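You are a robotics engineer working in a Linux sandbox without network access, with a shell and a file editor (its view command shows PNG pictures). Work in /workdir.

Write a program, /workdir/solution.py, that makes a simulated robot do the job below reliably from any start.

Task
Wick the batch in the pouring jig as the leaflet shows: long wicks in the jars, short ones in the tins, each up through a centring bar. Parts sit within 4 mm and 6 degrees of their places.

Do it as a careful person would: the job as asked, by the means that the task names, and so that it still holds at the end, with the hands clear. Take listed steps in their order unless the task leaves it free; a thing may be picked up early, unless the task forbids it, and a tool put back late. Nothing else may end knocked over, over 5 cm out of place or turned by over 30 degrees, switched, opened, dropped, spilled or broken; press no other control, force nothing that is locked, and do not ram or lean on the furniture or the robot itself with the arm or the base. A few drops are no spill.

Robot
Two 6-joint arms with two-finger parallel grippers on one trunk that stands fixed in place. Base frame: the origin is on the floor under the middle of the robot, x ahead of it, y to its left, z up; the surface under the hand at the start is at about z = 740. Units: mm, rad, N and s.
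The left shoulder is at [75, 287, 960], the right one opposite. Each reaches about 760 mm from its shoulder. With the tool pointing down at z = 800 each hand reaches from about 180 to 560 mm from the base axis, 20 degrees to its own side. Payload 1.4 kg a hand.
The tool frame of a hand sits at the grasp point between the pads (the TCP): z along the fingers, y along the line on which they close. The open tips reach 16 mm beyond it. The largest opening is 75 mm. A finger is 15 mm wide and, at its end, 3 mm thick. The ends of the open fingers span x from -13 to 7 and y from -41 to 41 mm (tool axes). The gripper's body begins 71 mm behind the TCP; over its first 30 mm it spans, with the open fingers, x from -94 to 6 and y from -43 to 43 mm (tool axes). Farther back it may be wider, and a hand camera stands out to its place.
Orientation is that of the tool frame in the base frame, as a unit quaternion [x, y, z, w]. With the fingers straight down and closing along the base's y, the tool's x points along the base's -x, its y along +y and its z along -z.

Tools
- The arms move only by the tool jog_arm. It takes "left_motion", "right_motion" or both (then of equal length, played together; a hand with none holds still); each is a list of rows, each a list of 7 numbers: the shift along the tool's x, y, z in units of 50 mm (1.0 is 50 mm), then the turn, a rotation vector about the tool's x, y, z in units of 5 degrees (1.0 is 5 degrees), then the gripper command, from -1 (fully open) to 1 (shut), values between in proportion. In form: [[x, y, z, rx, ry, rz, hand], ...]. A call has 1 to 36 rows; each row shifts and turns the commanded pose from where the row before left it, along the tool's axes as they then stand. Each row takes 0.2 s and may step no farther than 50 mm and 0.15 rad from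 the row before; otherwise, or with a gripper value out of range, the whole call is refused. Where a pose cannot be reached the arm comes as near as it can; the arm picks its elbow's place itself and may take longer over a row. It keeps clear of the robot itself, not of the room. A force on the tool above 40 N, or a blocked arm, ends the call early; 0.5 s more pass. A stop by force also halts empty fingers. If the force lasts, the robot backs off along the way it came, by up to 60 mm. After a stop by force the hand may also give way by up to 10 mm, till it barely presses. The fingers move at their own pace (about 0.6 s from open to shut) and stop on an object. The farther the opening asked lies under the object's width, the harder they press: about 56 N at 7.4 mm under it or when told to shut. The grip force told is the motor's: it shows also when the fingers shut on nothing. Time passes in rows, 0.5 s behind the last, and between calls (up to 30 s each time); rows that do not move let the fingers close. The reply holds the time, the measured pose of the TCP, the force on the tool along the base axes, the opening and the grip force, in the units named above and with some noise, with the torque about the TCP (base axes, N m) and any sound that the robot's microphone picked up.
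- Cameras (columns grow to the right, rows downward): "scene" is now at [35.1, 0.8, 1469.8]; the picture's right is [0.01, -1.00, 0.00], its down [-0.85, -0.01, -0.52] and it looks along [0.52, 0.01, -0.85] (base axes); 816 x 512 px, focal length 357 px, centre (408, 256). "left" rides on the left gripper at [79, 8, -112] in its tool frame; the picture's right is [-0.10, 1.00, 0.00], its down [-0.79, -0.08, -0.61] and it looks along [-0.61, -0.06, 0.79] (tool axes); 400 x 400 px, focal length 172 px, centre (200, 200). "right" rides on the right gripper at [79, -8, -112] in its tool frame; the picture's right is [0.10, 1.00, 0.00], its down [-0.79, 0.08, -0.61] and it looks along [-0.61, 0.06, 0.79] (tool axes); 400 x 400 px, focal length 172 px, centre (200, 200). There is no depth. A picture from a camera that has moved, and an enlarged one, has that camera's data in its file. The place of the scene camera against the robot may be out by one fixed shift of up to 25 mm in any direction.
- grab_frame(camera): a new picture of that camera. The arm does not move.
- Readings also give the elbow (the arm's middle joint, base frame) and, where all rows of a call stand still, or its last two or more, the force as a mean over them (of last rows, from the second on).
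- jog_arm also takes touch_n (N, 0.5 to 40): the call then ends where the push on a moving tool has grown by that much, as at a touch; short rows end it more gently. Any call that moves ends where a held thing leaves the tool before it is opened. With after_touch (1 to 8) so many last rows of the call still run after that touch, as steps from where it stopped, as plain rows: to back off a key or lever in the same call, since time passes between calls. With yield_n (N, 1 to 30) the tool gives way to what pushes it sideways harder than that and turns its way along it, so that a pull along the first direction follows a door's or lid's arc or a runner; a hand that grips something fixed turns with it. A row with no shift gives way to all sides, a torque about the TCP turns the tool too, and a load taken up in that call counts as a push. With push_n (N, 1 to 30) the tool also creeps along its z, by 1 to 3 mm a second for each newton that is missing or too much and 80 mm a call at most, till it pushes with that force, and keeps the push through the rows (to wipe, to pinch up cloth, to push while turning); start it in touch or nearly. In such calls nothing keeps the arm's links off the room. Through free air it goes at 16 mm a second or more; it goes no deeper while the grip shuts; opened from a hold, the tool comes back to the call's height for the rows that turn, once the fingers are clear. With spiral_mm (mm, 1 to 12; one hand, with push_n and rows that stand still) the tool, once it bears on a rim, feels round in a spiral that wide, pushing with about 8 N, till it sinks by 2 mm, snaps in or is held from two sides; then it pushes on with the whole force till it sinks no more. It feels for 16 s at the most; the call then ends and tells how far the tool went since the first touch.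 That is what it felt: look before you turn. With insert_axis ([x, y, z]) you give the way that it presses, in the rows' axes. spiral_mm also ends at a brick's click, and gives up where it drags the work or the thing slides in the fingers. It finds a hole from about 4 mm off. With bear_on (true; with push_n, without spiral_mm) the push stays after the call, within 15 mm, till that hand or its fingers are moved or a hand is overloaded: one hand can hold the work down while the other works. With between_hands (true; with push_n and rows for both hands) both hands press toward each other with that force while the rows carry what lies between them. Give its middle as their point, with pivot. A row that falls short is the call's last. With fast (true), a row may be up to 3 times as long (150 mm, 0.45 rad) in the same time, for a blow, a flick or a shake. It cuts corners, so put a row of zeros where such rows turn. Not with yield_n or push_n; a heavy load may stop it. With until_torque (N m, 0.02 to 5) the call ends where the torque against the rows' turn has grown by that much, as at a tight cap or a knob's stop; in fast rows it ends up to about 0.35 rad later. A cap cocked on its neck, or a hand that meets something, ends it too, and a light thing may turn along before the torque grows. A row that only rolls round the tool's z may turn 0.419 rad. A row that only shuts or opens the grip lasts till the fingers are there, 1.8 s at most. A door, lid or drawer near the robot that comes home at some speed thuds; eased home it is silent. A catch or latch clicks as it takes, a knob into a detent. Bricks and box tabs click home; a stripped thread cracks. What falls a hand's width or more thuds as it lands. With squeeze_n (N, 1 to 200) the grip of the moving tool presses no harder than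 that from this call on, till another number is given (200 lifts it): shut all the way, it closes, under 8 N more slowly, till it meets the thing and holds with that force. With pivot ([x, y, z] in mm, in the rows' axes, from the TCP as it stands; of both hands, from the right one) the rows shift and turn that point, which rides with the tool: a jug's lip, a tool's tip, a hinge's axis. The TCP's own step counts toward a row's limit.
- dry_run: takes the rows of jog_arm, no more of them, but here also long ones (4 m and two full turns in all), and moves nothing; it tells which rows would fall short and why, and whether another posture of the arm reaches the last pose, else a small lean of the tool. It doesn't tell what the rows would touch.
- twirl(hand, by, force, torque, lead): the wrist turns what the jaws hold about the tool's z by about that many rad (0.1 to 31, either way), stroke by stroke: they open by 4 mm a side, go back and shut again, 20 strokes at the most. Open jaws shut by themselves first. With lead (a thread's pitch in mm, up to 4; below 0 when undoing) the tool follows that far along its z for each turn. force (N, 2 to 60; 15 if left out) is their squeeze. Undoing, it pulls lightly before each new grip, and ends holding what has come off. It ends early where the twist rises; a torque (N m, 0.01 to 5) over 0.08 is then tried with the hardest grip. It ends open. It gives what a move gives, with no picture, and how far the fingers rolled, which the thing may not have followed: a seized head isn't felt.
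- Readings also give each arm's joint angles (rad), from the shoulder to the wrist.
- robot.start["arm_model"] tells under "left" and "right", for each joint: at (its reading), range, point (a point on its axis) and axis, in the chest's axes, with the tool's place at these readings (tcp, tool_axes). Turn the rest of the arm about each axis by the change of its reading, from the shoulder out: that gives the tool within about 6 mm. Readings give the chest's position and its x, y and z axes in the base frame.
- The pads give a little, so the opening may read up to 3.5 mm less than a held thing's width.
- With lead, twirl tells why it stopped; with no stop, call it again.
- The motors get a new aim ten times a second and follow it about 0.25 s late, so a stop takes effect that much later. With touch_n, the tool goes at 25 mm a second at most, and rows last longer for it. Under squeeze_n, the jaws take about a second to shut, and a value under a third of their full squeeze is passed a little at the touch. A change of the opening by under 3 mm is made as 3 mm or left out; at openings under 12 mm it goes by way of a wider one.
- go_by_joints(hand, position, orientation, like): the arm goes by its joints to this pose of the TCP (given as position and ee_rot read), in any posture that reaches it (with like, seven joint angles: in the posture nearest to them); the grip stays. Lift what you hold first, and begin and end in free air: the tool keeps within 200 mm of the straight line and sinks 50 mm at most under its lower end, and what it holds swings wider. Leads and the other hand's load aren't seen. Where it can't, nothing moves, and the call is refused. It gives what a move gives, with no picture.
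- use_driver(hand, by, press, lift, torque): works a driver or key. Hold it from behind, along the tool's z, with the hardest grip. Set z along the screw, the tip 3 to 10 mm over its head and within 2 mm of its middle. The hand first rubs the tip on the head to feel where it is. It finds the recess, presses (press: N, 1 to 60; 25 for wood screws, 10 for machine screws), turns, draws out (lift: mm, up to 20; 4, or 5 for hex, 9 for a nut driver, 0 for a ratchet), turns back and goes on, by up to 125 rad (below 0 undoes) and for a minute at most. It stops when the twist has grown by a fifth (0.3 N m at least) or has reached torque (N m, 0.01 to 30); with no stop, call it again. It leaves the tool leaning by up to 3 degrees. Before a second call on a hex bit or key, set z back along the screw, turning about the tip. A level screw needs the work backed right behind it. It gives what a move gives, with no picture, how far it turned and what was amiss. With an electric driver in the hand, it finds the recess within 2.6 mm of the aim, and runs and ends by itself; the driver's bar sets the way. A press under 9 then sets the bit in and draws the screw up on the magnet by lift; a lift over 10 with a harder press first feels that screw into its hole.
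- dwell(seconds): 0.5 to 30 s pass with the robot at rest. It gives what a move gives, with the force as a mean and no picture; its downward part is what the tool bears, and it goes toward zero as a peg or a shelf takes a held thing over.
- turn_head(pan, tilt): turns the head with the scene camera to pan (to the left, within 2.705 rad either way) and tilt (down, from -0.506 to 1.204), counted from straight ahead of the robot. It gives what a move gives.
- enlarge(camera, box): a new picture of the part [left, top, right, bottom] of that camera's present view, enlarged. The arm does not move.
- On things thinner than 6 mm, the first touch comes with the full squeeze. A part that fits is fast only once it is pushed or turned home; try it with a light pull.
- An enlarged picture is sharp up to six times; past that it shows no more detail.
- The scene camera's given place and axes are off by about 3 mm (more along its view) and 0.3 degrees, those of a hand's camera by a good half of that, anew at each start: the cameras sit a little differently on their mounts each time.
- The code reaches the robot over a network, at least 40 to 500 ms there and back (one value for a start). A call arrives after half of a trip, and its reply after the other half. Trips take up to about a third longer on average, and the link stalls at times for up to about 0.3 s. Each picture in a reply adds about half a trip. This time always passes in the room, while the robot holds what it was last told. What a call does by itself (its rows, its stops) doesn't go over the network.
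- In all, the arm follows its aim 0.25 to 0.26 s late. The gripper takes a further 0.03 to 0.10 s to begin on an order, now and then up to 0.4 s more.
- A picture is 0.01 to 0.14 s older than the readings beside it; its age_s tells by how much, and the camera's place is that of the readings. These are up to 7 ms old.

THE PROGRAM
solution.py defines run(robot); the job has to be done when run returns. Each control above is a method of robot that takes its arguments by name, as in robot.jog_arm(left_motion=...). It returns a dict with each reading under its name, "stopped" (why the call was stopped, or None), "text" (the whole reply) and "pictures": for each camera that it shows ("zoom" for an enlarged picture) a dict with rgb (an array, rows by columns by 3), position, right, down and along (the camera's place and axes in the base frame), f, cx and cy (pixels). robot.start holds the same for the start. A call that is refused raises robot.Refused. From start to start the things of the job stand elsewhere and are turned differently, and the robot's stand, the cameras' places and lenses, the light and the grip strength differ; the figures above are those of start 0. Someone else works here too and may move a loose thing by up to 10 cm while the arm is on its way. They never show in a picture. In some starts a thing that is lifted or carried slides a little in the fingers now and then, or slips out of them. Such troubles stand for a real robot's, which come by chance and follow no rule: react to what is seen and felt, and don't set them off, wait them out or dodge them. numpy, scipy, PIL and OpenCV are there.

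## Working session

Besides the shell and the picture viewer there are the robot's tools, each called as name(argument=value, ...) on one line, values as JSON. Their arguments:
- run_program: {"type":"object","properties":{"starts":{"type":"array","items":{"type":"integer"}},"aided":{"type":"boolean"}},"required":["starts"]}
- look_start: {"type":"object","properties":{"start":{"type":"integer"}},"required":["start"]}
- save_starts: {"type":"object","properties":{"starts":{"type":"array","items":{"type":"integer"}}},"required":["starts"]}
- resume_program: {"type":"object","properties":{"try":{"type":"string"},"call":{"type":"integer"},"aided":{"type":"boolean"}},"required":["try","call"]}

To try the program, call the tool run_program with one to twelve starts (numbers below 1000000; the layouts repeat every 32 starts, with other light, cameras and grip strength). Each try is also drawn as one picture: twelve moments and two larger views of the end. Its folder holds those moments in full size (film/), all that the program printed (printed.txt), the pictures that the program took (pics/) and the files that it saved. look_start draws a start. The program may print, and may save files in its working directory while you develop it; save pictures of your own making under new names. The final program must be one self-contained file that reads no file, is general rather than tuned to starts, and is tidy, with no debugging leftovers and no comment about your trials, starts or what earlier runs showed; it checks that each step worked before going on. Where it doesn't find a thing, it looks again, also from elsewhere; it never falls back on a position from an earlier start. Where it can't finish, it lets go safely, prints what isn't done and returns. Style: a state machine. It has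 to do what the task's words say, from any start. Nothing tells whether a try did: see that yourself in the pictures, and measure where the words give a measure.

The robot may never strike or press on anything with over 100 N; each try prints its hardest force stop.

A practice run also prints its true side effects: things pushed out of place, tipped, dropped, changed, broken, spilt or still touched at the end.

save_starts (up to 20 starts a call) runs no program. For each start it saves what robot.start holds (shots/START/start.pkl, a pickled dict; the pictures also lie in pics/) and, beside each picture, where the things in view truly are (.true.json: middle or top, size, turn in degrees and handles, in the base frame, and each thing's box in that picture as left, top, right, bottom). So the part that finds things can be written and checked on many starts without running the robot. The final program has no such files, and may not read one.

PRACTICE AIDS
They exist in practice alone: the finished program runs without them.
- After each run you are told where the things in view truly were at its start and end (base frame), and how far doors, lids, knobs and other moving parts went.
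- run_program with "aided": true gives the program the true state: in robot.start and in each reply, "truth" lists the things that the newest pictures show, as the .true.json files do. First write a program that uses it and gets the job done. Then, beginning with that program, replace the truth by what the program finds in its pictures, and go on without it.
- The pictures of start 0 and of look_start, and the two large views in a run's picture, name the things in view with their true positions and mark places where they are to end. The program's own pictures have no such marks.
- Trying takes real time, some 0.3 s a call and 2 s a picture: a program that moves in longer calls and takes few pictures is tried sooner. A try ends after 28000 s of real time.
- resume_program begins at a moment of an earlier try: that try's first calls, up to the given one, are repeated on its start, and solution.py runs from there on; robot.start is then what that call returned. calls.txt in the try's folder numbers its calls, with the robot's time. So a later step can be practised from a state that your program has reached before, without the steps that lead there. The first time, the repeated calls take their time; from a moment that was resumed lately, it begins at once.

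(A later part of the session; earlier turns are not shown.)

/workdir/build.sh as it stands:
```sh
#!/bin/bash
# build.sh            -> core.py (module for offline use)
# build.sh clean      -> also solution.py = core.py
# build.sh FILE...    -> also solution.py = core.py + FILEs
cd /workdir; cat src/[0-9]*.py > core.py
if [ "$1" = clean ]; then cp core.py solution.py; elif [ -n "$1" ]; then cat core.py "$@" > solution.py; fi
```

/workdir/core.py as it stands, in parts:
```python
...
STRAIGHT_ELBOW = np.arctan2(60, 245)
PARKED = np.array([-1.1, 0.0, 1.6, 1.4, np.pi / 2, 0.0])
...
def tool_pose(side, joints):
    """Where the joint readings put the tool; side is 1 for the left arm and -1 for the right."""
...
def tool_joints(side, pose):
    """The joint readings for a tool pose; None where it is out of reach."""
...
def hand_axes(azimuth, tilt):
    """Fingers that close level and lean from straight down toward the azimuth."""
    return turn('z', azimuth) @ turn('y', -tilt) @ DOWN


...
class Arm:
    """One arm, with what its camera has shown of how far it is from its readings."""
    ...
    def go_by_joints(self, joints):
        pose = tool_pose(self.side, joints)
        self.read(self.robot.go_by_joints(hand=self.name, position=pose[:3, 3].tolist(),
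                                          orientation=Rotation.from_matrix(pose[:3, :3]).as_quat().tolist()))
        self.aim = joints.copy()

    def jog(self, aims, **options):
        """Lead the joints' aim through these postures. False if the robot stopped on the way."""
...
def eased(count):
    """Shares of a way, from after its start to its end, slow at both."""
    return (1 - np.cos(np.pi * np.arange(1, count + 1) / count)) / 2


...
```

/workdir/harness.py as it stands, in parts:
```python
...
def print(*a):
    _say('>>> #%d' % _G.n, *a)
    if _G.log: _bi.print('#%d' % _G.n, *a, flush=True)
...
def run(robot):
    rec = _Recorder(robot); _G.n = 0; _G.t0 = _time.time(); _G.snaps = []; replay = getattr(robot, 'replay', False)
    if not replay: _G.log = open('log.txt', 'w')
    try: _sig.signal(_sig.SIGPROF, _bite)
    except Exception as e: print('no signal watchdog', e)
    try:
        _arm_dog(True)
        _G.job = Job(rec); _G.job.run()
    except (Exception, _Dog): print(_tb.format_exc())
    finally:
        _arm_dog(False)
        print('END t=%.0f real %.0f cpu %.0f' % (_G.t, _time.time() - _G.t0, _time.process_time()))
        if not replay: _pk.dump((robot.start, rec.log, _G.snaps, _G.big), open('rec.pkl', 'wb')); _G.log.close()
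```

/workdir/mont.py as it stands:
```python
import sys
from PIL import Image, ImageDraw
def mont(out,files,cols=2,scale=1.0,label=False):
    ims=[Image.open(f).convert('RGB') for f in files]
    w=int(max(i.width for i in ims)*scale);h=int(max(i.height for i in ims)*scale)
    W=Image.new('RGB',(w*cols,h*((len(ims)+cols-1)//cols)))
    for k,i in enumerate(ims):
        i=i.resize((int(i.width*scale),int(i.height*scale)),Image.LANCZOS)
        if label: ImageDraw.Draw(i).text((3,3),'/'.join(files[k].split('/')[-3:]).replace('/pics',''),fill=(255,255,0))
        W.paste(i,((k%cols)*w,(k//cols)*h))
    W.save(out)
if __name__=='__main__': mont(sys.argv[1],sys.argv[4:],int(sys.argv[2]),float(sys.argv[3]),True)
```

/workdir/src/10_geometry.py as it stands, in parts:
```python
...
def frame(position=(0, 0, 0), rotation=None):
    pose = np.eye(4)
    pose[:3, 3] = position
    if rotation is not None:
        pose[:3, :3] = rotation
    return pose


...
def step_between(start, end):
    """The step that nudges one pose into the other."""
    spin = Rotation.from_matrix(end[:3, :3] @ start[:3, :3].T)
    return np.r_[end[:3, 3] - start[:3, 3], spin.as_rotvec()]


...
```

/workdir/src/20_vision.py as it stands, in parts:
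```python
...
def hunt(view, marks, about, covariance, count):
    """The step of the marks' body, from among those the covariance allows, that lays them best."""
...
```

View /workdir/runs/012_start3/film.png

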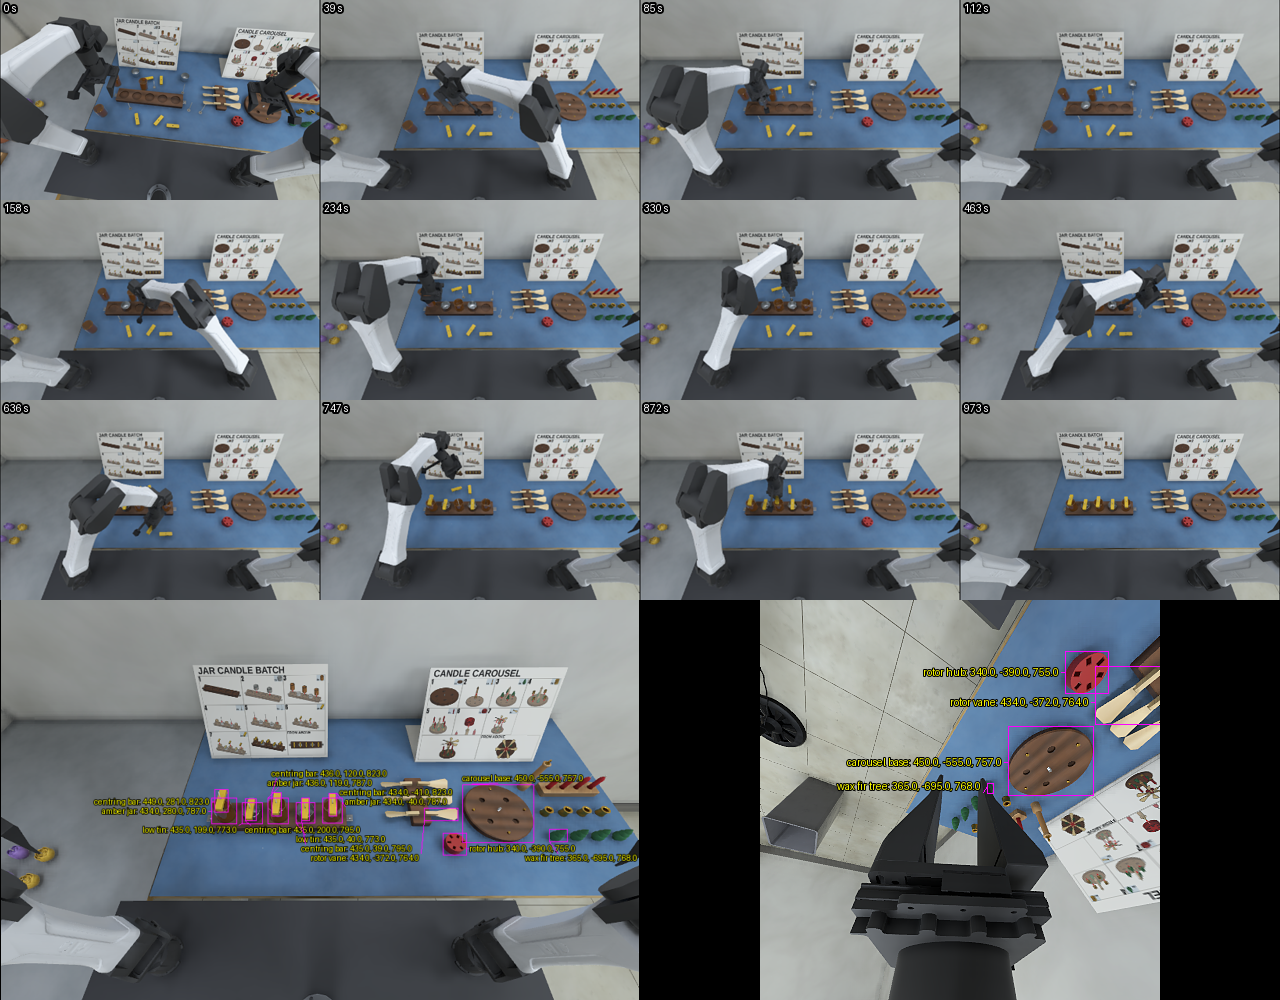

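```bash
cd /workdir; sed -i "s/replay = getattr(robot, 'replay', False)$/replay = getattr(robot, 'replay', False) is True/" harness.py; grep -n "replay = " harness.py | cut -c1-200; sed -n '/CHOOSE short/,$p' runs/012_start3/printed.txt | grep -v " part True" | cut -c1-200 | head -170
```

```text
96:    rec = _Recorder(robot); _G.n = 0; _G.t0 = _time.time(); _G.snaps = []; replay = getattr(robot, 'replay', False) is True
#200 t=300 CHOOSE short wick at [358.6 230.2] -> 3 left tilt 0 az 60/15 open 30 gap 16/11
  #208 settle True n=2 from [ 0.8  0.  12.4] to [ 0.1  1.2  1.9  0.2 -0.2 -0. ]
  #209 glide [-0.5  0.3  1.  -0.  -0.2 -0.1] F [ 1.1 -0.7  1.3]
  #211 settle True n=0 from [0.1 0.6 0.9] to [ 0.1  0.6  0.9  0.2 -0.3  0. ]
  #215 load True s=0.97 loc [-0.1 -0.2 -0.7 -0.1 -0.  -0. ] | hold [-3.4 -0.4 61.8] axis [ -0.3   0.2 -57.3] open 1.1 true-est [-0.7 -1.9  3.7] tilt 0/0.5
  #218 load True s=1.0 loc [ 1.1  1.3 -0.5  0.2 -0.2  0.3] | hold [-6.  -0.6 67.5] axis [  2.2   0.7 -57.3] open 1.1 true-est [-3.2 -1.3 10. ] tilt 1/2.9
  #221 load True s=0.94 loc [-1.3 -1.2 -0.2  0.1  0.1 -0.3] | hold [-4.5 -0.7 64.5] axis [ -2.7   1.2 -57.2] open 1.1 true-est [-4.4 -1.8  7.6] tilt 2/4.7
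  #222 settle True n=1 from [-0.2 -2.4  7.5] to [ 0.4 -0.1 -1.1 -0.   0.   0.1]
  #223 glide [ 0.8 -0.2  0.   0.1 -0.1  0.3] F [0.7 0.  1.1]
  #225 load True s=0.85 loc [ 1.5  1.7  0.1  0.1 -0.1  0.2] | hold [-4.8 -0.4 64.8] axis [ -1.4   1.  -57.3] open 1.1 true-est [-4.7 -1.3  7.4] tilt 3/1.6
  #226 settle True n=1 from [2.6 1.8 3.6] to [0.4 0.5 0.1 0.1 0.  0.2]
  #227 glide [ 1.6 -0.4  1.3 -0.3 -0.1  0. ] F [ 0.5 -0.9  1.1]
  #231 check CHOOSE s=0.88 loc [-0.6 -1.4 -1.3  0.   0.1 -0.2] | off [ 4.3  2.3 -0.   0.6 -0.7 -0. ] top [ 3.4  1.6 -0. ] true-est [-3.9 -1.   5. ] tilt 0/1.0
#231 t=346 CHOOSE short wick at [530.1 109.1] -> 1 left tilt 0 az 75/15 open 30 gap 24/11
  #238 settle True n=1 from [-1.1  0.1  6.4] to [-0.7  0.   1.9 -0.1  1.   0.4]
  #239 glide [ 1.5  0.5  1.9 -0.  -0.3  0. ] F [-0.5 -0.9  1.5]
  #244 settle True n=3 from [1.  0.5 2.1] to [ 1.2 -0.7  1.3  0.  -0.7 -0.2]
  #248 load True s=1.0 loc [ 0.3  1.9 -0.8  0.1 -0.1  0.1] | hold [ 2.2 -0.  61.6] axis [ -3.2  -0.7 -57.2] open 1.5 true-est [-0.8 -1.8  0.3] tilt 0/2.8
  #251 load True s=0.92 loc [-0.9 -1.2 -0.4 -0.  -0.2 -0.1] | hold [ 2.7  0.  60.3] axis [ -0.4  -0.9 -57.3] open 1.5 true-est [ 0.8  0.7 -0.9] tilt 3/3.2
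  #254 load True s=0.94 loc [ 0.5  0.   0.4  0.1 -0.1 -0. ] | hold [ 3.5 -0.1 59.4] axis [ -1.   -0.3 -57.3] open 1.5 true-est [ 1.6 -0.1 -1.9] tilt 1/0.7
  #256 settle True n=2 from [-0.8 -0.3  3.9] to [ 1.4  0.7  1.1  0.3 -0.3  0.1]
  #257 glide [-0.3 -2.2  1.1 -0.2 -0.1  0.2] F [0.  0.9 1.9]
  #259 load True s=0.83 loc [ 0.7  1.6  0.3 -0.  -0.1  0.1] | hold [ 2.6 -0.3 60.9] axis [ -0.2  -0.1 -57.3] open 1.5 true-est [ 1.1  0.4 -0.5] tilt 1/0.9
  #267 settle False n=8 from [ 1.4 -0.5  3.6] to [ 1.4 -0.8  2.2 -0.   0.5  0.4]
  #268 glide [-0.8 -0.3  7.  -0.2 -0.   0.1] F [ 2.7 -0.7  2. ]
  #272 check CHOOSE s=0.88 loc [ 0.1 -0.1 -0.9 -0.2 -0.   0. ] | off [ 4.1  0.1 -0.   0.1 -0.9 -0. ] top [ 3.  -0.1 -0. ] true-est [-3.6 -1.   5. ] tilt 0/0.9
#272 t=398 CHOOSE long wick at [ 381.8 -187.9] -> 4 right tilt 8 az 30/105 open 30 gap 31/12
  #281 settle True n=2 from [-1.  -0.7 10.5] to [ 0.6  0.1  0.7  0.  -0.2 -0.2]
  #282 glide [-0.3  0.5 -0.3 -0.1  0.  -0. ] F [ 0.9 -0.3  1.3]
  #284 settle True n=0 from [0.1 0.7 0.2] to [ 0.1  0.7  0.2 -0.3  0.1 -0. ]
  #288 load True s=1.0 loc [-0.1 -0.  -0.1  0.1  0.1  0. ] | hold [10.3  0.5 90. ] axis [ -8.5  -0.1 -56.7] open 1.1 true-est [-2.  -0.4  3.8] tilt 0/0.6
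  #291 load True s=0.89 loc [ 1.2  0.7 -0.2 -0.1 -0.1 -0.3] | hold [10.5  0.6 89.1] axis [ -8.4  -0.1 -56.7] open 1.1 true-est [ 0.4 -2.1  3.6] tilt 0/0.2
  #294 load True s=0.89 loc [-0.5  0.4 -0.4 -0.1  0.   0.1] | hold [11.7  0.4 85.1] axis [ -9.6  -0.  -56.5] open 1.1 true-est [ 0.3 -1.   0.1] tilt 0/1.3
  #295 settle True n=1 from [ 0.  -1.1  4.9] to [ 0.1  0.4 -0.9 -0.   0.  -0. ]
  #296 glide [ 1.3  1.1  0.7  0.1 -0.2 -0. ] F [0.8 0.4 1.8]
  #298 load True s=1.0 loc [-1.2  1.   0.3  0.2 -0.2  0.2] | hold [11.5 -0.  84.8] axis [-11.9   1.  -56. ] open 1.1 true-est [ 1.8 -2.9 -0.4] tilt 2/2.6
  #299 settle True n=1 from [0.9 2.5 5.5] to [-0.6 -0.3 -0.1 -0.2  0.  -0.1]
  #300 glide [ 2.4  1.1  4.4  0.  -0.3  0. ] F [3.4 2.6 5.2]
  #304 check CHOOSE s=1.0 loc [-0.1  0.5 -0.8 -0.1 -0.   0. ] | off [-0.1  2.9 -0.   0.1  0.   0. ] top [-0.1  2.7 -0. ] true-est [ 1.1 -2.8  3. ] tilt 0/0.1
#304 t=447 CHOOSE long wick at [ 389.4 -119.4] -> 0 left tilt 24 az -60/0 open 30 gap 31/9
  #317 settle True n=6 from [-1.9 -2.5  8.7] to [-0.2  0.4 -0.6  0.3 -0.2  0.4]
  #318 glide [ 1.4 -0.9  0.8  0.1 -0.1 -0.3] F [ 1.1 -0.3  1.4]
  #321 settle True n=1 from [ 2.2 -1.5  0.4] to [-0.3 -0.9 -1.4  0.2  0.  -0.5]
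  #325 load True s=1.0 loc [ 0.6  0.9 -1.   0.1 -0.   0.1] | hold [34.7 -0.3 80. ] axis [-23.3  -0.1 -52.3] open 1.5 true-est [-0.4  1.8  2. ] tilt 0/0.1
  #328 load True s=1.0 loc [-1.  -1.   0.5 -0.3 -0.2 -0.2] | hold [34.2 -0.6 85.5] axis [-21.4   0.2 -53.1] open 1.5 true-est [-2.1 -0.4  6.4] tilt 1/2.8
  #331 load True s=0.95 loc [ 0.3 -0.   0.2 -0.2 -0.1  0. ] | hold [34.2 -0.6 85.6] axis [-21.4   0.2 -53.1] open 1.5 true-est [-2.1 -0.8  7.2] tilt 2/0.1
  #334 settle True n=3 from [0.1 1.9 2.7] to [ 1.9  0.3  1.3  0.4 -0.1 -0.3]
  #335 glide [-0.6  0.3  0.4 -0.   0.   0.2] F [0.1 0.3 1.4]
  #337 load True s=1.0 loc [ 0.3  0.2  0.6  0.1 -0.1 -0. ] | hold [26.7 -1.2 92.3] axis [-16.7   0.6 -54.8] open 1.5 true-est [-7.5  0.6 10.4] tilt 2/5.0
  #340 settle True n=3 from [9.8 0.4 0.8] to [-0.2 -0.4  1.5 -0.3 -0.1  0.5]
  #341 glide [-1.   0.3 -1.6  0.2  0.   0.1] F [1.3 0.4 1. ]
  #345 check CHOOSE s=0.92 loc [-0.3  0.5 -0.4 -0.1 -0.   0.2] | off [ 0.   0.5  0.   0.5 -0.  -0. ] top [-0.  -0.4 -0. ] true-est [12.  -1.1  1. ] tilt 30/0.5
#345 t=512 CHOOSE long wick at [509.6 -78.1] -> 2 right tilt 32 az 30/30 open 30 gap 23/9
  #354 settle True n=2 from [-0.7 -0.4 12.4] to [-0.9 -0.5 -3.  -0.4  0.5 -0.1]
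  #355 glide [-0.7  0.5 -0.7  0.1  0.2 -0.3] F [-0.1  0.7  2.5]
  #357 settle True n=0 from [ 0.1 -0.3 -0.4] to [ 0.1 -0.3 -0.4 -0.1  0.2 -0.3]
  #361 load True s=1.0 loc [-0.1  0.  -0.6 -0.1 -0.   0. ] | hold [42.4  0.6 80.4] axis [-28.1  -0.2 -50. ] open 1.1 true-est [-2.1 -1.5  5.3] tilt 0/2.5
  #364 load True s=0.96 loc [ 0.8 -0.1 -2.  -0.3 -0.1  0.1] | hold [42.4  0.6 80. ] axis [-26.8  -0.3 -50.7] open 1.1 true-est [-1.6 -1.3  5.8] tilt 3/1.5
  #367 load True s=0.89 loc [-0.9  0.7 -0.5 -0.   0.1  0.2] | hold [43.3  0.5 77.6] axis [-29.   -0.3 -49.4] open 1.1 true-est [-1.8 -0.5  3.9] tilt 4/2.4
  #368 settle True n=1 from [-2.9 -2.6  3.7] to [ 0.3 -0.2 -1.4 -0.2  0.1 -0.3]
  #369 glide [-0.4  0.8  0.3 -0.1 -0.1  0.2] F [ 0.3 -0.5  1.6]
  #371 load True s=None loc [ 1.5 -0.9 -0.3 -0.1 -0.1 -0.1] | hold [44.3  0.7 78. ] axis [-29.9  -0.4 -48.9] open 1.1 true-est [-2.4 -1.9  4.9] tilt 2/0.7
  #373 settle True n=2 from [ 0.8 -0.3  4.1] to [ 0.2 -0.4  1.4 -0.5  0.9  0. ]
  #374 glide [ 1.5  1.   1.1 -0.1 -0.3  0. ] F [4.1 3.8 0.1]
  #378 check CHOOSE s=1.0 loc [-0.4 -0.2 -1.1 -0.1  0.2  0.1] | off [ 3.   1.3 -0.   0.3 -0.2 -0. ] top [ 2.6  0.7 -0. ] true-est [-3.8 -2.   3. ] tilt 0/0.4
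#378 t=560 CHOOSE bar at [293.6 174.6] -> 1 left tilt 0 az 20/0 open 40 gap 17/23
  #388 settle True n=3 from [-0.7 -0.5 11.6] to [-0.7  0.1 -0.1  0.1 -0.1  0.2]
  #389 glide [-1.7  0.1  0.1  0.1  0.2  0.1] F [ 0.7 -0.2  1.2]
  #391 settle True n=0 from [-1.4  0.1 -0.5] to [-1.4  0.1 -0.5  0.3  0.  -0. ]
  #395 load True s=0.97 loc [-0.2  0.1  0.4  0.1  0.1 -0. ] | hold [-1.1 -0.2 16.8] axis [ -1.5   0.2 -57.3] open 19.8 true-est [ 2.  -0.3 -1.4] tilt 0/1.5 yaw 0.0
  #398 load True s=0.97 loc [-0.1 -1.4  0.  -0.3 -0.3 -0.2] | hold [-1.  -0.3 16.7] axis [ -1.8   0.3 -57.3] open 19.8 true-est [ 0.6 -0.1  0.8] tilt 2/0.3 yaw -0.1
  #401 load True s=0.97 loc [-0.3 -0.  -0.2  0.  -0.  -0. ] | hold [-1.  -0.3 16.7] axis [ -1.8   0.3 -57.3] open 19.8 true-est [1.2 0.2 0.2] tilt 2/0.3 yaw -0.0
  #406 settle True n=5 from [-0.2 -0.1  2.8] to [ 0.1  0.3 -0.4  0.2  0.1 -0.2]
  #407 glide [-0.2 -0.4 -0.4 -0.1  0.1 -0.1] F [ 0.5 -0.3  0.6]
  #408 glide [-0.1 -0.1 -0.1 -0.1 -0.1 -0. ] F [ 1.8  0.1 -0.3]
  #410 load True s=0.97 loc [ 0.3  0.6  0.1  0.1 -0.1 -0. ] | hold [-0.6 -0.2 16.2] axis [ -1.8   0.4 -57.3] open 19.8 true-est [ 1.3 -0.6 -0.1] tilt 2/0.1 yaw 0.0
  #410 settle True n=0 from [-0.3  0.6  1.1] to [-0.3  0.6  1.1 -0.  -0.1 -0. ]
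  #411 glide [-0.8  0.8  2.9 -0.1  0.1  0. ] F [1.  0.3 5. ]
  #415 check CHOOSE s=0.97 loc [ 0.2  0.4 -0.8 -0.   0.   0. ] | off [-1.1  0.3  1.1 -0.5  1.1 -0. ] top [-0.8  0.5  1.1] true-est [ 0.9 -0.4 -0.1] tilt 0/1.2 yaw 0.0
#415 t=615 CHOOSE bar at [299.4  50.8] -> 3 left tilt 0 az -32/0 open 40 gap 21/21
  #423 settle True n=2 from [ 0.6 -1.9 11.8] to [ 0.6 -0.1  0.2  0.1  0.1 -0.1]
  #424 glide [-1.3  0.8 -0.3  0.3  0.2  0.2] F [-0.9  0.8  0.2]
  #428 settle True n=2 from [-1.9  0.2 -0.8] to [ 0.2 -0.7  0.4 -0.2 -0.1  0.1]
  #432 load True s=1.0 loc [-0.4 -0.4 -0.2  0.   0.2 -0.1] | hold [ 0.5 -0.1 17.5] axis [ -1.4  -0.1 -57.3] open 19.8 true-est [ 1.1 -1.1 -1.5] tilt 0/1.2 yaw 0.2
  #435 load True s=0.98 loc [-0.2 -0.9 -0.6  0.1 -0.2 -0.2] | hold [ 0.7 -0.2 17.3] axis [ -1.9  -0.  -57.3] open 19.8 true-est [ 0.7 -0.   0.4] tilt 1/0.4 yaw 0.5
  #438 load True s=1.0 loc [-0.3 -0.1  0.   0.1  0.   0. ] | hold [ 0.6 -0.1 17.3] axis [ -1.9  -0.  -57.3] open 19.8 true-est [0.3 0.3 0.4] tilt 2/0.1 yaw -0.3
  #440 settle True n=2 from [0.3 0.1 1.6] to [ 0.  -0.6 -0.1  0.2 -0.  -0.2]
  #441 glide [-0.3  0.6 -1.3 -0.   0.1 -0.1] F [ 0.8 -0.4  1.6]
  #442 glide [-0.6  0.2 -0.5 -0.1  0.2  0.3] F [-1.1  0.9  3.2]
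  #444 load True s=0.95 loc [ 1.5  2.1  0.   0.2 -0.1  0.3] | hold [ 0.9 -0.1 17.1] axis [ -1.6   0.  -57.3] open 19.8 true-est [0.6 0.6 0.6] tilt 1/0.1 yaw 0.3
  #447 settle True n=3 from [0.4 2.4 0.4] to [-0.2 -0.2 -0.9 -0.1 -0.2  0.4]
  #448 glide [-1.3 -0.7  2.7  0.   0.1  0.1] F [-2.   1.8  2.7]
  #452 check CHOOSE s=0.96 loc [ 0.2  0.1 -1.2 -0.1  0.   0. ] | off [-1.  -1.   1.4 -0.5  1.2 -0.2] top [-0.7 -0.9  1.4] true-est [ 0.9 -0.1 -0.4] tilt 0/1.3 yaw 0.2
#452 t=662 CHOOSE bar at [276.9 -31.3] -> 0 left tilt 0 az -89/0 open 40 gap 45/39
  #462 settle True n=4 from [-0.3 -1.7 11.3] to [ 0.  -0.2  0.4  0.1  0.  -0.1]
  #463 glide [-0.2  0.1 -0.2  0.1 -0.   0.1] F [ 0.3 -0.7  1.2]
  #465 settle True n=0 from [-1.  -0.5 -0.7] to [-1.  -0.5 -0.7  0.   0.1 -0.2]
  #469 load True s=0.98 loc [ 0.   0.1 -0.2  0.1  0.1  0. ] | hold [ 1.  -0.1 16.6] axis [ -1.1   0.1 -57.3] open 19.8 true-est [ 0.8 -1.9 -1.4] tilt 0/1.3 yaw 0.8
  #472 load True s=1.0 loc [-0.7 -1.3 -0.3 -0.2 -0.2 -0.2] | hold [ 3.8  0.3 13.2] axis [ -3.4  -0.2 -57.2] open 19.8 true-est [ 4.  -0.4 -2.9] tilt 2/1.8 yaw -0.2
  #475 load True s=1.0 loc [-0.  -0.2  0.5 -0.  -0.1 -0. ] | hold [ 4.7  0.5 12.1] axis [ -4.   -0.5 -57.2] open 19.8 true-est [ 4.9 -0.3 -3.8] tilt 3/0.7 yaw -0.4
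  #484 settle False n=9 from [-2.  -0.3  3.8] to [-2.5 -0.2 -1.3 -0.2 -0.  -0.1]
  #485 glide [ 8.3  0.3  5.7 -0.2 -2.4 -0. ] F [-0.2  0.9  2.3]
  #486 glide [ 9.8  0.2  7.3 -0.2 -2.7 -0. ] F [ 1.3 -0.3  7.9]
  #488 load True s=0.98 loc [ 0.2 -0.1 -0.  -0.4 -0.   0. ] | hold [ 5.5  0.9 10.3] axis [ -0.9  -1.1 -57.3] open 19.8 true-est [ 6.1 -1.4 -5.8] tilt 11/6.0 yaw -0.1
  #504 settle False n=16 from [9.7 0.5 9.8] to [ 4.5  0.2  2.7  0.3 -1.4  0.1]
  #505 glide [ 5.9  0.4 10.1  0.3 -1.8 -0.2] F [2.9 0.5 8.3]
  #509 check CHOOSE s=0.8 loc [-0.3  1.6 -0.5  0.2 -0.   0.2] | off [10.3  0.8  3.4  0.4  1.1 -0.8] top [10.6  0.7  3.4] true-est [ 3.5  0.3 -2.4] tilt 0/1.2 yaw -0.2
#509 t=743 CHOOSE bar at [589.9 159.1] -> 2 left tilt 24 az -70/0 open 40 gap 22/38
  #530 settle False n=15 from [ 3.5 -0.4 15. ] to [-1.8  0.8 -1.7  0.6 -1.3 -0.1]
  #531 glide [-7.9  4.9 -3.4  0.8  0.1  0.6] F [-4.4  0.7  1.4]
  #549 settle False n=16 from [-3.4  6.3 -4.4] to [ 8.2 -1.4 28.  -0.1 -4.3 -0.2]
>>> #551 Setback: the fingers missed the bar
#559 SURVEY {'bar': 2} [3, 3, 2, 3, 2]
#559 t=812 CHOOSE bar at [585.2 157.5] -> 2 left tilt 16 az -67/0 open 40 gap 17/38
  #571 settle True n=6 from [-10.2   2.2  -5.9] to [ 0.5  0.1  2.4 -0.5 -0.2  0.1]
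  #572 glide [-3.7 -0.6 -4.3  0.3  0.9  0.1] F [ 6.1 -1.4  6.5]
  #586 settle False n=12 from [-1.5  1.5 -4.7] to [ 0.1 -0.3 -1.9  0.  -0.1  0. ]
  #590 load True s=0.97 loc [ 0.1  0.8 -1.2  0.  -0.1  0.1] | hold [ 2.3 -0.4 15. ] axis [-15.    0.5 -55.3] open 19.8 true-est [ 1.4 -2.2 -1.7] tilt 1/0.9 yaw 0.6
  #593 load True s=1.0 loc [ 0.3  1.4  0.  -0.1 -0.1  0.1] | hold [ 3.4 -0.3 14. ] axis [-16.9   2.  -54.7] open 19.8 true-est [ 3.5 -0.5 -1.7] tilt 2/2.7 yaw -0.2
  #596 load True s=1.0 loc [ 0.8  0.   1.6 -0.1 -0.2  0.1] | hold [ 3.2 -0.3 14.1] axis [-17.4   1.9 -54.6] open 19.8 true-est [ 2.5 -0.7 -1. ] tilt 2/0.2 yaw -0.4
  #600 settle True n=4 from [ 4.9 -1.   0. ] to [-0.6  0.3 -0.5 -0.2  0.   0.3]
  #601 glide [ -5.2   3.4 -14.4   1.1   2.1  -0.1] F [-0.3 -1.   1.1]
  #602 glide [-2.7  2.1 -3.1  0.3  0.6  0.1] F [ 1.8 -1.6 -0.7]
  #604 load True s=0.95 loc [-0.2  0.2 -1.3  0.2  0.2  0.1] | hold [ 2.9 -0.1 14.3] axis [-18.4   0.5 -54.3] open 19.8 true-est [ 2.3  0.2 -0.8] tilt 2/2.8 yaw -0.1
  #613 settle True n=9 from [-2.6  2.1 -4.2] to [0.4 0.2 0.8 0.5 0.8 0.2]
  #614 glide [-1.1  0.9  3.2  0.2  0.2  0. ] F [ 2.2 -0.9  0.4]
  #618 check CHOOSE s=0.83 loc [-0.4  0.1 -0.2 -0.2 -0.1 -0.1] | off [-0.1 -0.4  0.7 -0.3  1.1  0. ] top [ 0.2 -0.4  0.7] true-est [0.9 0.4 0.3] tilt 0/1.2 yaw -0.0
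#618 t=896 CHOOSE bar at [585.9  69.7] -> 4 left tilt 32 az -83/-90 ENDS open 75 gap 25/20
  #634 settle False n=10 from [-9.   2.2 -8.6] to [-6.8  1.3 -5.2  0.1  1.8 -0.3]
  #635 glide [ 0.1  2.2 -4.7  0.4  0.3  0.4] F [-1.   0.7  5.9]
  #640 settle True n=3 from [-3.7  3.  -5.2] to [-0.4  1.4  0.1  0.   0.4 -0.2]
  #644 load True s=1.0 loc [ 0.4  0.7 -0.4  0.3  0.1 -0.2] | hold [ 0.5 -0.3 23.2] axis [-31.5  -0.1 -47.9] open 69.5 true-est [-1.6  0.6  0.4] tilt 0/1.4 yaw 1.6
  #647 load True s=0.91 loc [-0.3 -0.  -0.8  0.3 -0.5  0.5] | hold [ 0.5 -0.3 23. ] axis [-30.9   0.2 -48.2] open 69.5 true-est [0.9 2.3 1.3] tilt 1/0.5 yaw 1.8
  #650 load True s=1.0 loc [-0.6 -1.7  1.2  0.3 -0.   0. ] | hold [ 0.7 -0.5 22.7] axis [-30.7   0.3 -48.4] open 69.5 true-est [1.  1.9 1.7] tilt 0/1.2 yaw 1.3
  #651 settle True n=1 from [-3.1  0.5 -9.7] to [ 0.4 -0.1 -0.6  0.1  0.1 -0.1]
  #652 glide [ -2.2   2.5 -12.6   0.9   1.    0. ] F [-1.  -0.3  1. ]
  #653 glide [-1.3  1.1 -2.3  0.3  0.1 -0. ] F [ 3.3 -2.2 -0.3]
  #655 load True s=0.98 loc [ 0.6  1.1 -0.8  0.  -0.2  0.1] | hold [ 1.3 -0.3 21.9] axis [-31.   -0.3 -48.2] open 69.5 true-est [1.3 2.  0.6] tilt 1/0.8 yaw 1.1
  #663 settle True n=8 from [-0.3  3.1 -2.6] to [-0.3  0.  -1.3 -0.2 -0.   0.2]
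  #664 glide [-0.3  0.1  0.2 -0.4  0.1 -0.1] F [-3.7  1.6  4.4]
  #668 check CHOOSE s=0.96 loc [-0.2 -0.5 -0.1 -0.1  0.2  0. ] | off [-1.4 -0.9 -0.5  2.9 -0.1  1.8] top [-1.4 -1.7 -0.5] true-est [0.4 0.3 1.5] tilt 0/2.9 yaw -0.8
>>> #675 END t=971 real 653 cpu 46
```

```bash
cd /workdir; R=runs/012_start3; sed -n '518,553p' $R/calls.txt | cut -c1-220; ls $R/pics | grep png | wc -l; ls $R/pics | grep png | sed -n '175,260p' | tr '\n' ' '
```

```text
518 755.4 s jog_arm
519 756.8 s jog_arm
520 758.9 s jog_arm
521 760.3 s jog_arm
522 761.8 s jog_arm
523 763.1 s jog_arm
524 765.2 s jog_arm
525 766.5 s jog_arm
526 768.1 s jog_arm
527 769.4 s jog_arm
528 770.7 s jog_arm
529 772.2 s jog_arm
530 773.5 s jog_arm
531 775.3 s jog_arm
532 775.5 s grab_frame
533 775.8 s enlarge
534 777.6 s jog_arm
535 779.0 s jog_arm
536 780.9 s jog_arm
537 782.2 s jog_arm
538 783.6 s jog_arm
539 784.9 s jog_arm
540 787.0 s jog_arm
541 788.4 s jog_arm
542 790.3 s jog_arm
543 791.7 s jog_arm
544 793.6 s jog_arm
545 794.9 s jog_arm
546 796.2 s jog_arm
547 797.5 s jog_arm
548 799.5 s jog_arm
549 800.8 s jog_arm
550 803.5 s jog_arm
551 804.8 s jog_arm
552 810.5 s jog_arm
553 811.5 s go_by_joints
270
427_left.png 428_zoom.png 433_left.png 434_zoom.png 437_left.png 438_zoom.png 440_left.png 441_zoom.png 443_left.png 444_zoom.png 453_left.png 454_zoom.png 458_left.png 459_zoom.png 461_left.png 462_zoom.png 464_left.png 465_zoom.png 469_left.png 470_zoom.png 476_left.png 477_zoom.png 479_left.png 480_zoom.png 482_left.png 483_zoom.png 488_left.png 489_zoom.png 496_left.png 497_zoom.png 499_left.png 500_zoom.png 503_left.png 504_zoom.png 510_left.png 511_zoom.png 514_left.png 515_zoom.png 517_left.png 518_zoom.png 520_left.png 521_zoom.png 534_left.png 535_zoom.png 555_left.png 556_zoom.png 559_left.png 560_zoom.png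 562_left.png 563_zoom.png 580_left.png 581_zoom.png 603_zoom.png 604_zoom.png 605_zoom.png 606_zoom.png 607_zoom.png 608_zoom.png 610_left.png 611_zoom.png 613_left.png 614_zoom.png 623_left.png 624_zoom.png 639_left.png 640_zoom.png 642_left.png 643_zoom.png 645_left.png 646_zoom.png 654_left.png 655_zoom.png 668_left.png 669_zoom.png 671_left.png 672_zoom.png 674_left.png 675_zoom.png 688_left.png 689_zoom.png 695_left.png 696_zoom.png 698_left.png 699_zoom.png 701_left.png 702_zoom.png 
```

```bash
cd /workdir
R=runs/012_start3/pics; ls $R | grep zoom.png | sed -n '60,92p' | tr '\n' ' '; python mont.py v/m.png 5 0.8 $R/377_zoom.png $R/380_zoom.png $R/383_zoom.png $R/389_zoom.png 2>/dev/null
```

```text
286_zoom.png 289_zoom.png 294_zoom.png 308_zoom.png 312_zoom.png 316_zoom.png 321_zoom.png 325_zoom.png 328_zoom.png 331_zoom.png 336_zoom.png 342_zoom.png 346_zoom.png 350_zoom.png 359_zoom.png 364_zoom.png 368_zoom.png 371_zoom.png 377_zoom.png 385_zoom.png 390_zoom.png 393_zoom.png 398_zoom.png 402_zoom.png 405_zoom.png 409_zoom.png 413_zoom.png 420_zoom.png 425_zoom.png 428_zoom.png 434_zoom.png 438_zoom.png 441_zoom.png 
```

```bash
cd /workdir; R=runs/012_start3/pics; python mont.py v/m.png 5 0.8 $R/{331,336,342,346,350,359,364,368,371,377,514,517,520,535,556}_zoom.png 2>&1 | tail -1;  python mont.py v/m.png 5 0.8 $R/{331,336,350,359,364,368,371,377,409,413,515,518,521,535,556}_zoom.png
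```

```text
FileNotFoundError: [Errno 2] No such file or directory: 'runs/012_start3/pics/514_zoom.png'
```

View /workdir/v/m.png

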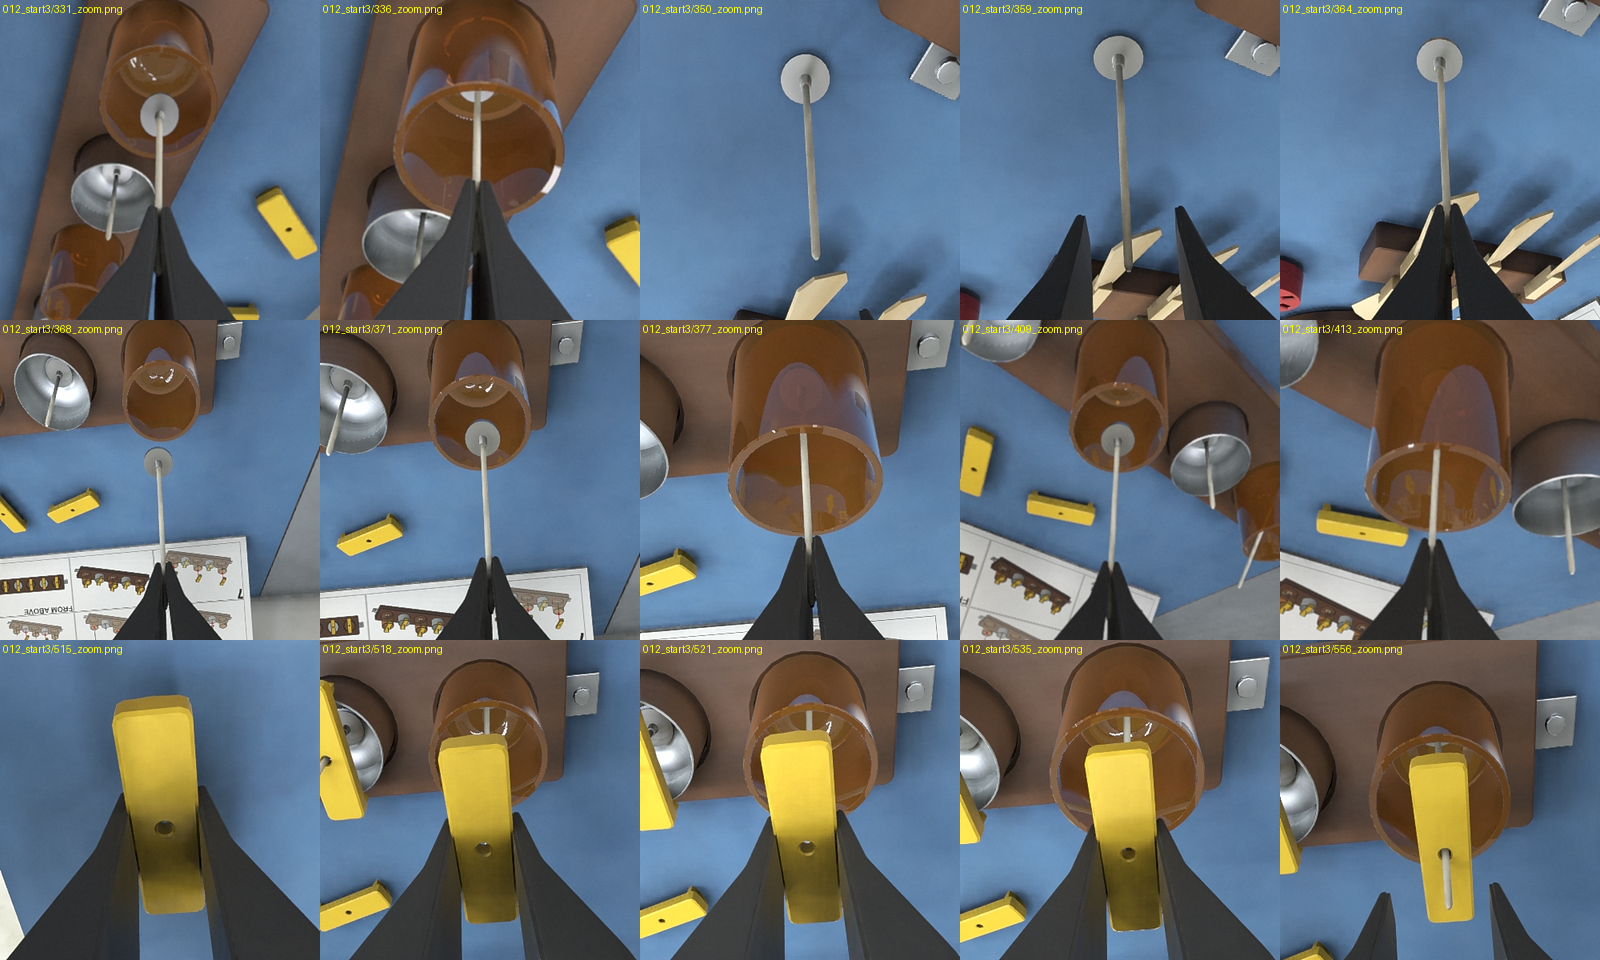

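```bash
cd /workdir; cat > probe_reach.py <<'E'

def run(robot):
    np.set_printoptions(precision=0, suppress=True, linewidth=200)
    arms = [Arm(robot, 'left'), Arm(robot, 'right')]
    for a in arms: a.go_by_joints(PARKED)
    arm = arms[0]
    def pose_for(bend, az, tilt, z):
        lo, hi = 300, 900
        for _ in range(30):
            x = (lo + hi) / 2; p = frame([x, 160, z], hand_axes(np.radians(az), np.radians(tilt))); q = tool_joints(1, p)
            if q is None or q[2] - STRAIGHT_ELBOW < bend: hi = x
            else: lo = x
        return tool_joints(1, frame([lo, 160, z], hand_axes(np.radians(az), np.radians(tilt))))
    out = []
    for az, tilt in ((-70, 24), (-10, 20)):
        arm.go_by_joints(pose_for(1.2, az, tilt, 880))
        for bend in (1.0, 0.8, 0.7, 0.6, 0.5, 0.45, 0.4, 0.35, 0.3, 0.25, 0.2, 0.3, 0.4, 0.6, 1.0):
            q = pose_for(bend, az, tilt, 880); a = arm.aim
            arm.jog([a + s * (q - a) for s in eased(4)] + [q])
            out.append('%d bend %.2f got %.3f aim-q %s pos %s' % (az, bend, arm.joints[2] - STRAIGHT_ELBOW, (q - arm.joints) * 1000, step_between(tool_pose(1, q), tool_pose(1, arm.joints))[:3]))
        r = robot.dry_run(left_motion=[[*(tool_pose(1, arm.aim)[:3, :3].T @ [8, 0, 0] / 50), 0, 0, 0, -1]] * 12)
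        out.append(r['text'][:500] + ' x0 %.0f; x at bend .4/.3/.2 %s' % (tool_pose(1, arm.aim)[0, 3], [round(tool_pose(1, pose_for(b, az, tilt, 880))[0, 3]) for b in (.4, .3, .2)]))
    print('\n'.join(out))
E
./build.sh probe_reach.py
```

```text
(no output)
```

run_program(starts=[3], aided=true)

```text
start 3: the program ran to its end; ended at 59 s after 36 calls; force stops 0; side effects: none; picture: runs/013_start3/film.png
truly, at the start (base frame, mm): amber jar middle [525.0, 355.0, 774.0], turned 177.0 degrees; long wick middle [377.0, -192.0, 789.0], turned -88.0 degrees; centring bar middle [289.0, 170.0, 748.0], turned 20.0 degrees; low tin middle [615.0, 246.0, 760.0], turned 14.0 degrees; short wick middle [353.0, 225.0, 775.0], turned -60.0 degrees; centring bar middle [582.0, 65.0, 748.0], turned -173.0 degrees; amber jar middle [304.0, 378.0, 774.0], turned 97.0 degrees; long wick middle [384.0, -124.0, 789.0], turned -121.0 degrees; centring bar middle [586.0, 154.0, 748.0], turned -70.0 degrees; low tin middle [615.0, -91.0, 760.0], turned 108.0 degrees; short wick middle [525.0, 104.0, 775.0], turned -92.0 degrees; centring bar middle [295.0, 46.0, 748.0], turned -32.0 degrees; amber jar middle [518.0, 171.0, 774.0], turned -86.0 degrees; long wick middle [504.0, -83.0, 789.0], turned -90.0 degrees; centring bar middle [272.0, -36.0, 748.0], turned -89.0 degrees; rotor hub middle [340.0, -390.0, 755.0], turned -90.0 degrees
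truly, at the end (base frame, mm): amber jar middle [525.0, 355.0, 774.0], turned 177.0 degrees; long wick middle [377.0, -192.0, 789.0], turned -88.0 degrees; centring bar middle [289.0, 170.0, 748.0], turned 20.0 degrees; low tin middle [615.0, 246.0, 760.0], turned 14.0 degrees; short wick middle [353.0, 225.0, 775.0], turned -60.0 degrees; centring bar middle [582.0, 65.0, 748.0], turned -173.0 degrees; amber jar middle [304.0, 378.0, 774.0], turned 97.0 degrees; long wick middle [384.0, -124.0, 789.0], turned -121.0 degrees; centring bar middle [586.0, 154.0, 748.0], turned -70.0 degrees; low tin middle [615.0, -91.0, 760.0], turned 108.0 degrees; short wick middle [525.0, 104.0, 775.0], turned -92.0 degrees; centring bar middle [295.0, 46.0, 748.0], turned -32.0 degrees; amber jar middle [518.0, 171.0, 774.0], turned -86.0 degrees; long wick middle [504.0, -83.0, 789.0], turned -90.0 degrees; centring bar middle [272.0, -36.0, 748.0], turned -89.0 degrees; leaflet middle [780.0, 179.0, 873.0], turned -89.0 degrees
0.408 aim-q [ -7.  13.  -8.   8. -14.  -9.] pos [ 1. -2.  4.]
-70 bend 0.35 got 0.371 aim-q [ -6.  19. -21.  16. -15.  -8.] pos [ 0. -1.  4.]
-70 bend 0.30 got 0.294 aim-q [ -7.   6.   6.   1. -15.  -7.] pos [ 1. -2.  4.]
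-70 bend 0.25 got 0.272 aim-q [ -7.  20. -22.  14. -13.  -7.] pos [-0. -2.  4.]
-70 bend 0.20 got 0.198 aim-q [ -6.   9.   2.   3. -13.  -6.] pos [ 1. -1.  5.]
-70 bend 0.30 got 0.285 aim-q [ -5. -22.  15. -16. -13.  -5.] pos [-3.  0. -8.]
-70 bend 0.40 got 0.379 aim-q [ -3. -25.  21. -18. -12.  -1.] pos [-2.  1. -8.]
-70 bend 0.60 got 0.585 aim-q [ -1. -22.  15. -13. -11.   3.] pos [-1.  2. -7.]
-70 bend 1.00 got 0.990 aim-q [  2. -18.  10.  -9.  -6.   5.] pos [-0.  2. -6.]
left hand would fall short: row 9, 10, 11, 12 (row 9: the arm can't take that pose from this posture; short by 4.0 mm and 0.0 rad; no clear posture reaches the last pose from here; it does with the tool turned by [0.087, -0.227, 0.105] rad about the base axes) x0 516; x at bend .4/.3/.2 [573, 578, 582]
-10 bend 1.00 got 1.010 aim-q [ -4.  11. -10.   7.   3.  -6.] pos [-1. -3.  3.]
-10 bend 0.80 got 0.816 aim-q [ -6.  16. -16.  11.  -2.  -7.] pos [-1. -3.  4.]
-10 bend 0.70 got 0.716 aim-q [ -4.  17. -16.  12.  -1.  -5.] pos [-0. -2.  4.]
-10 bend 0.60 got 0.617 aim-q [ -3.  17. -17.  14.  -3.  -5.] pos [ 0. -1.  4.]
-10 bend 0.50 got 0.505 aim-q [-5. 11. -5.  6. -5. -7.] pos [ 1. -2.  4.]
-10 bend 0.45 got 0.460 aim-q [ -5.  14. -10.  10.  -5.  -7.] pos [ 1. -2.  5.]
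-10 bend 0.40 got 0.413 aim-q [ -4.  14. -13.  12.  -5.  -6.] pos [ 1. -2.  4.]
-10 bend 0.35 got 0.361 aim-q [ -5.  15. -11.   8.  -6.  -7.] pos [ 0. -2.  5.]
-10 bend 0.30 got 0.322 aim-q [ -4.  21. -22.  15.  -6.  -6.] pos [ 0. -2.  5.]
-10 bend 0.25 got 0.276 aim-q [ -5.  22. -26.  16.  -6.  -6.] pos [ 0. -2.  5.]
-10 bend 0.20 got 0.219 aim-q [ -4.  18. -19.  13.  -7.  -6.] pos [ 1. -2.  5.]
-10 bend 0.30 got 0.289 aim-q [ -3. -23.  11. -12.  -6.  -4.] pos [-3.  0. -9.]
-10 bend 0.40 got 0.394 aim-q [ -1. -18.   6.  -9.  -6.  -3.] pos [-2.  1. -8.]
-10 bend 0.60 got 0.590 aim-q [  3. -19.  10. -10.  -3.   3.] pos [-1.  2. -7.]
-10 bend 1.00 got 0.988 aim-q [  6. -18.  12. -11.   3.   5.] pos [-0.  2. -6.]
left hand would fall short: row 10, 11, 12 (row 10: the arm can't take that pose from this posture; short by 7.0 mm and 0.0 rad; no clear posture reaches the last pose from here; it does with the tool turned by [0.14, -0.209, 0.07] rad about the base axes) x0 523; x at bend .4/.3/.2 [582, 587, 590]
```

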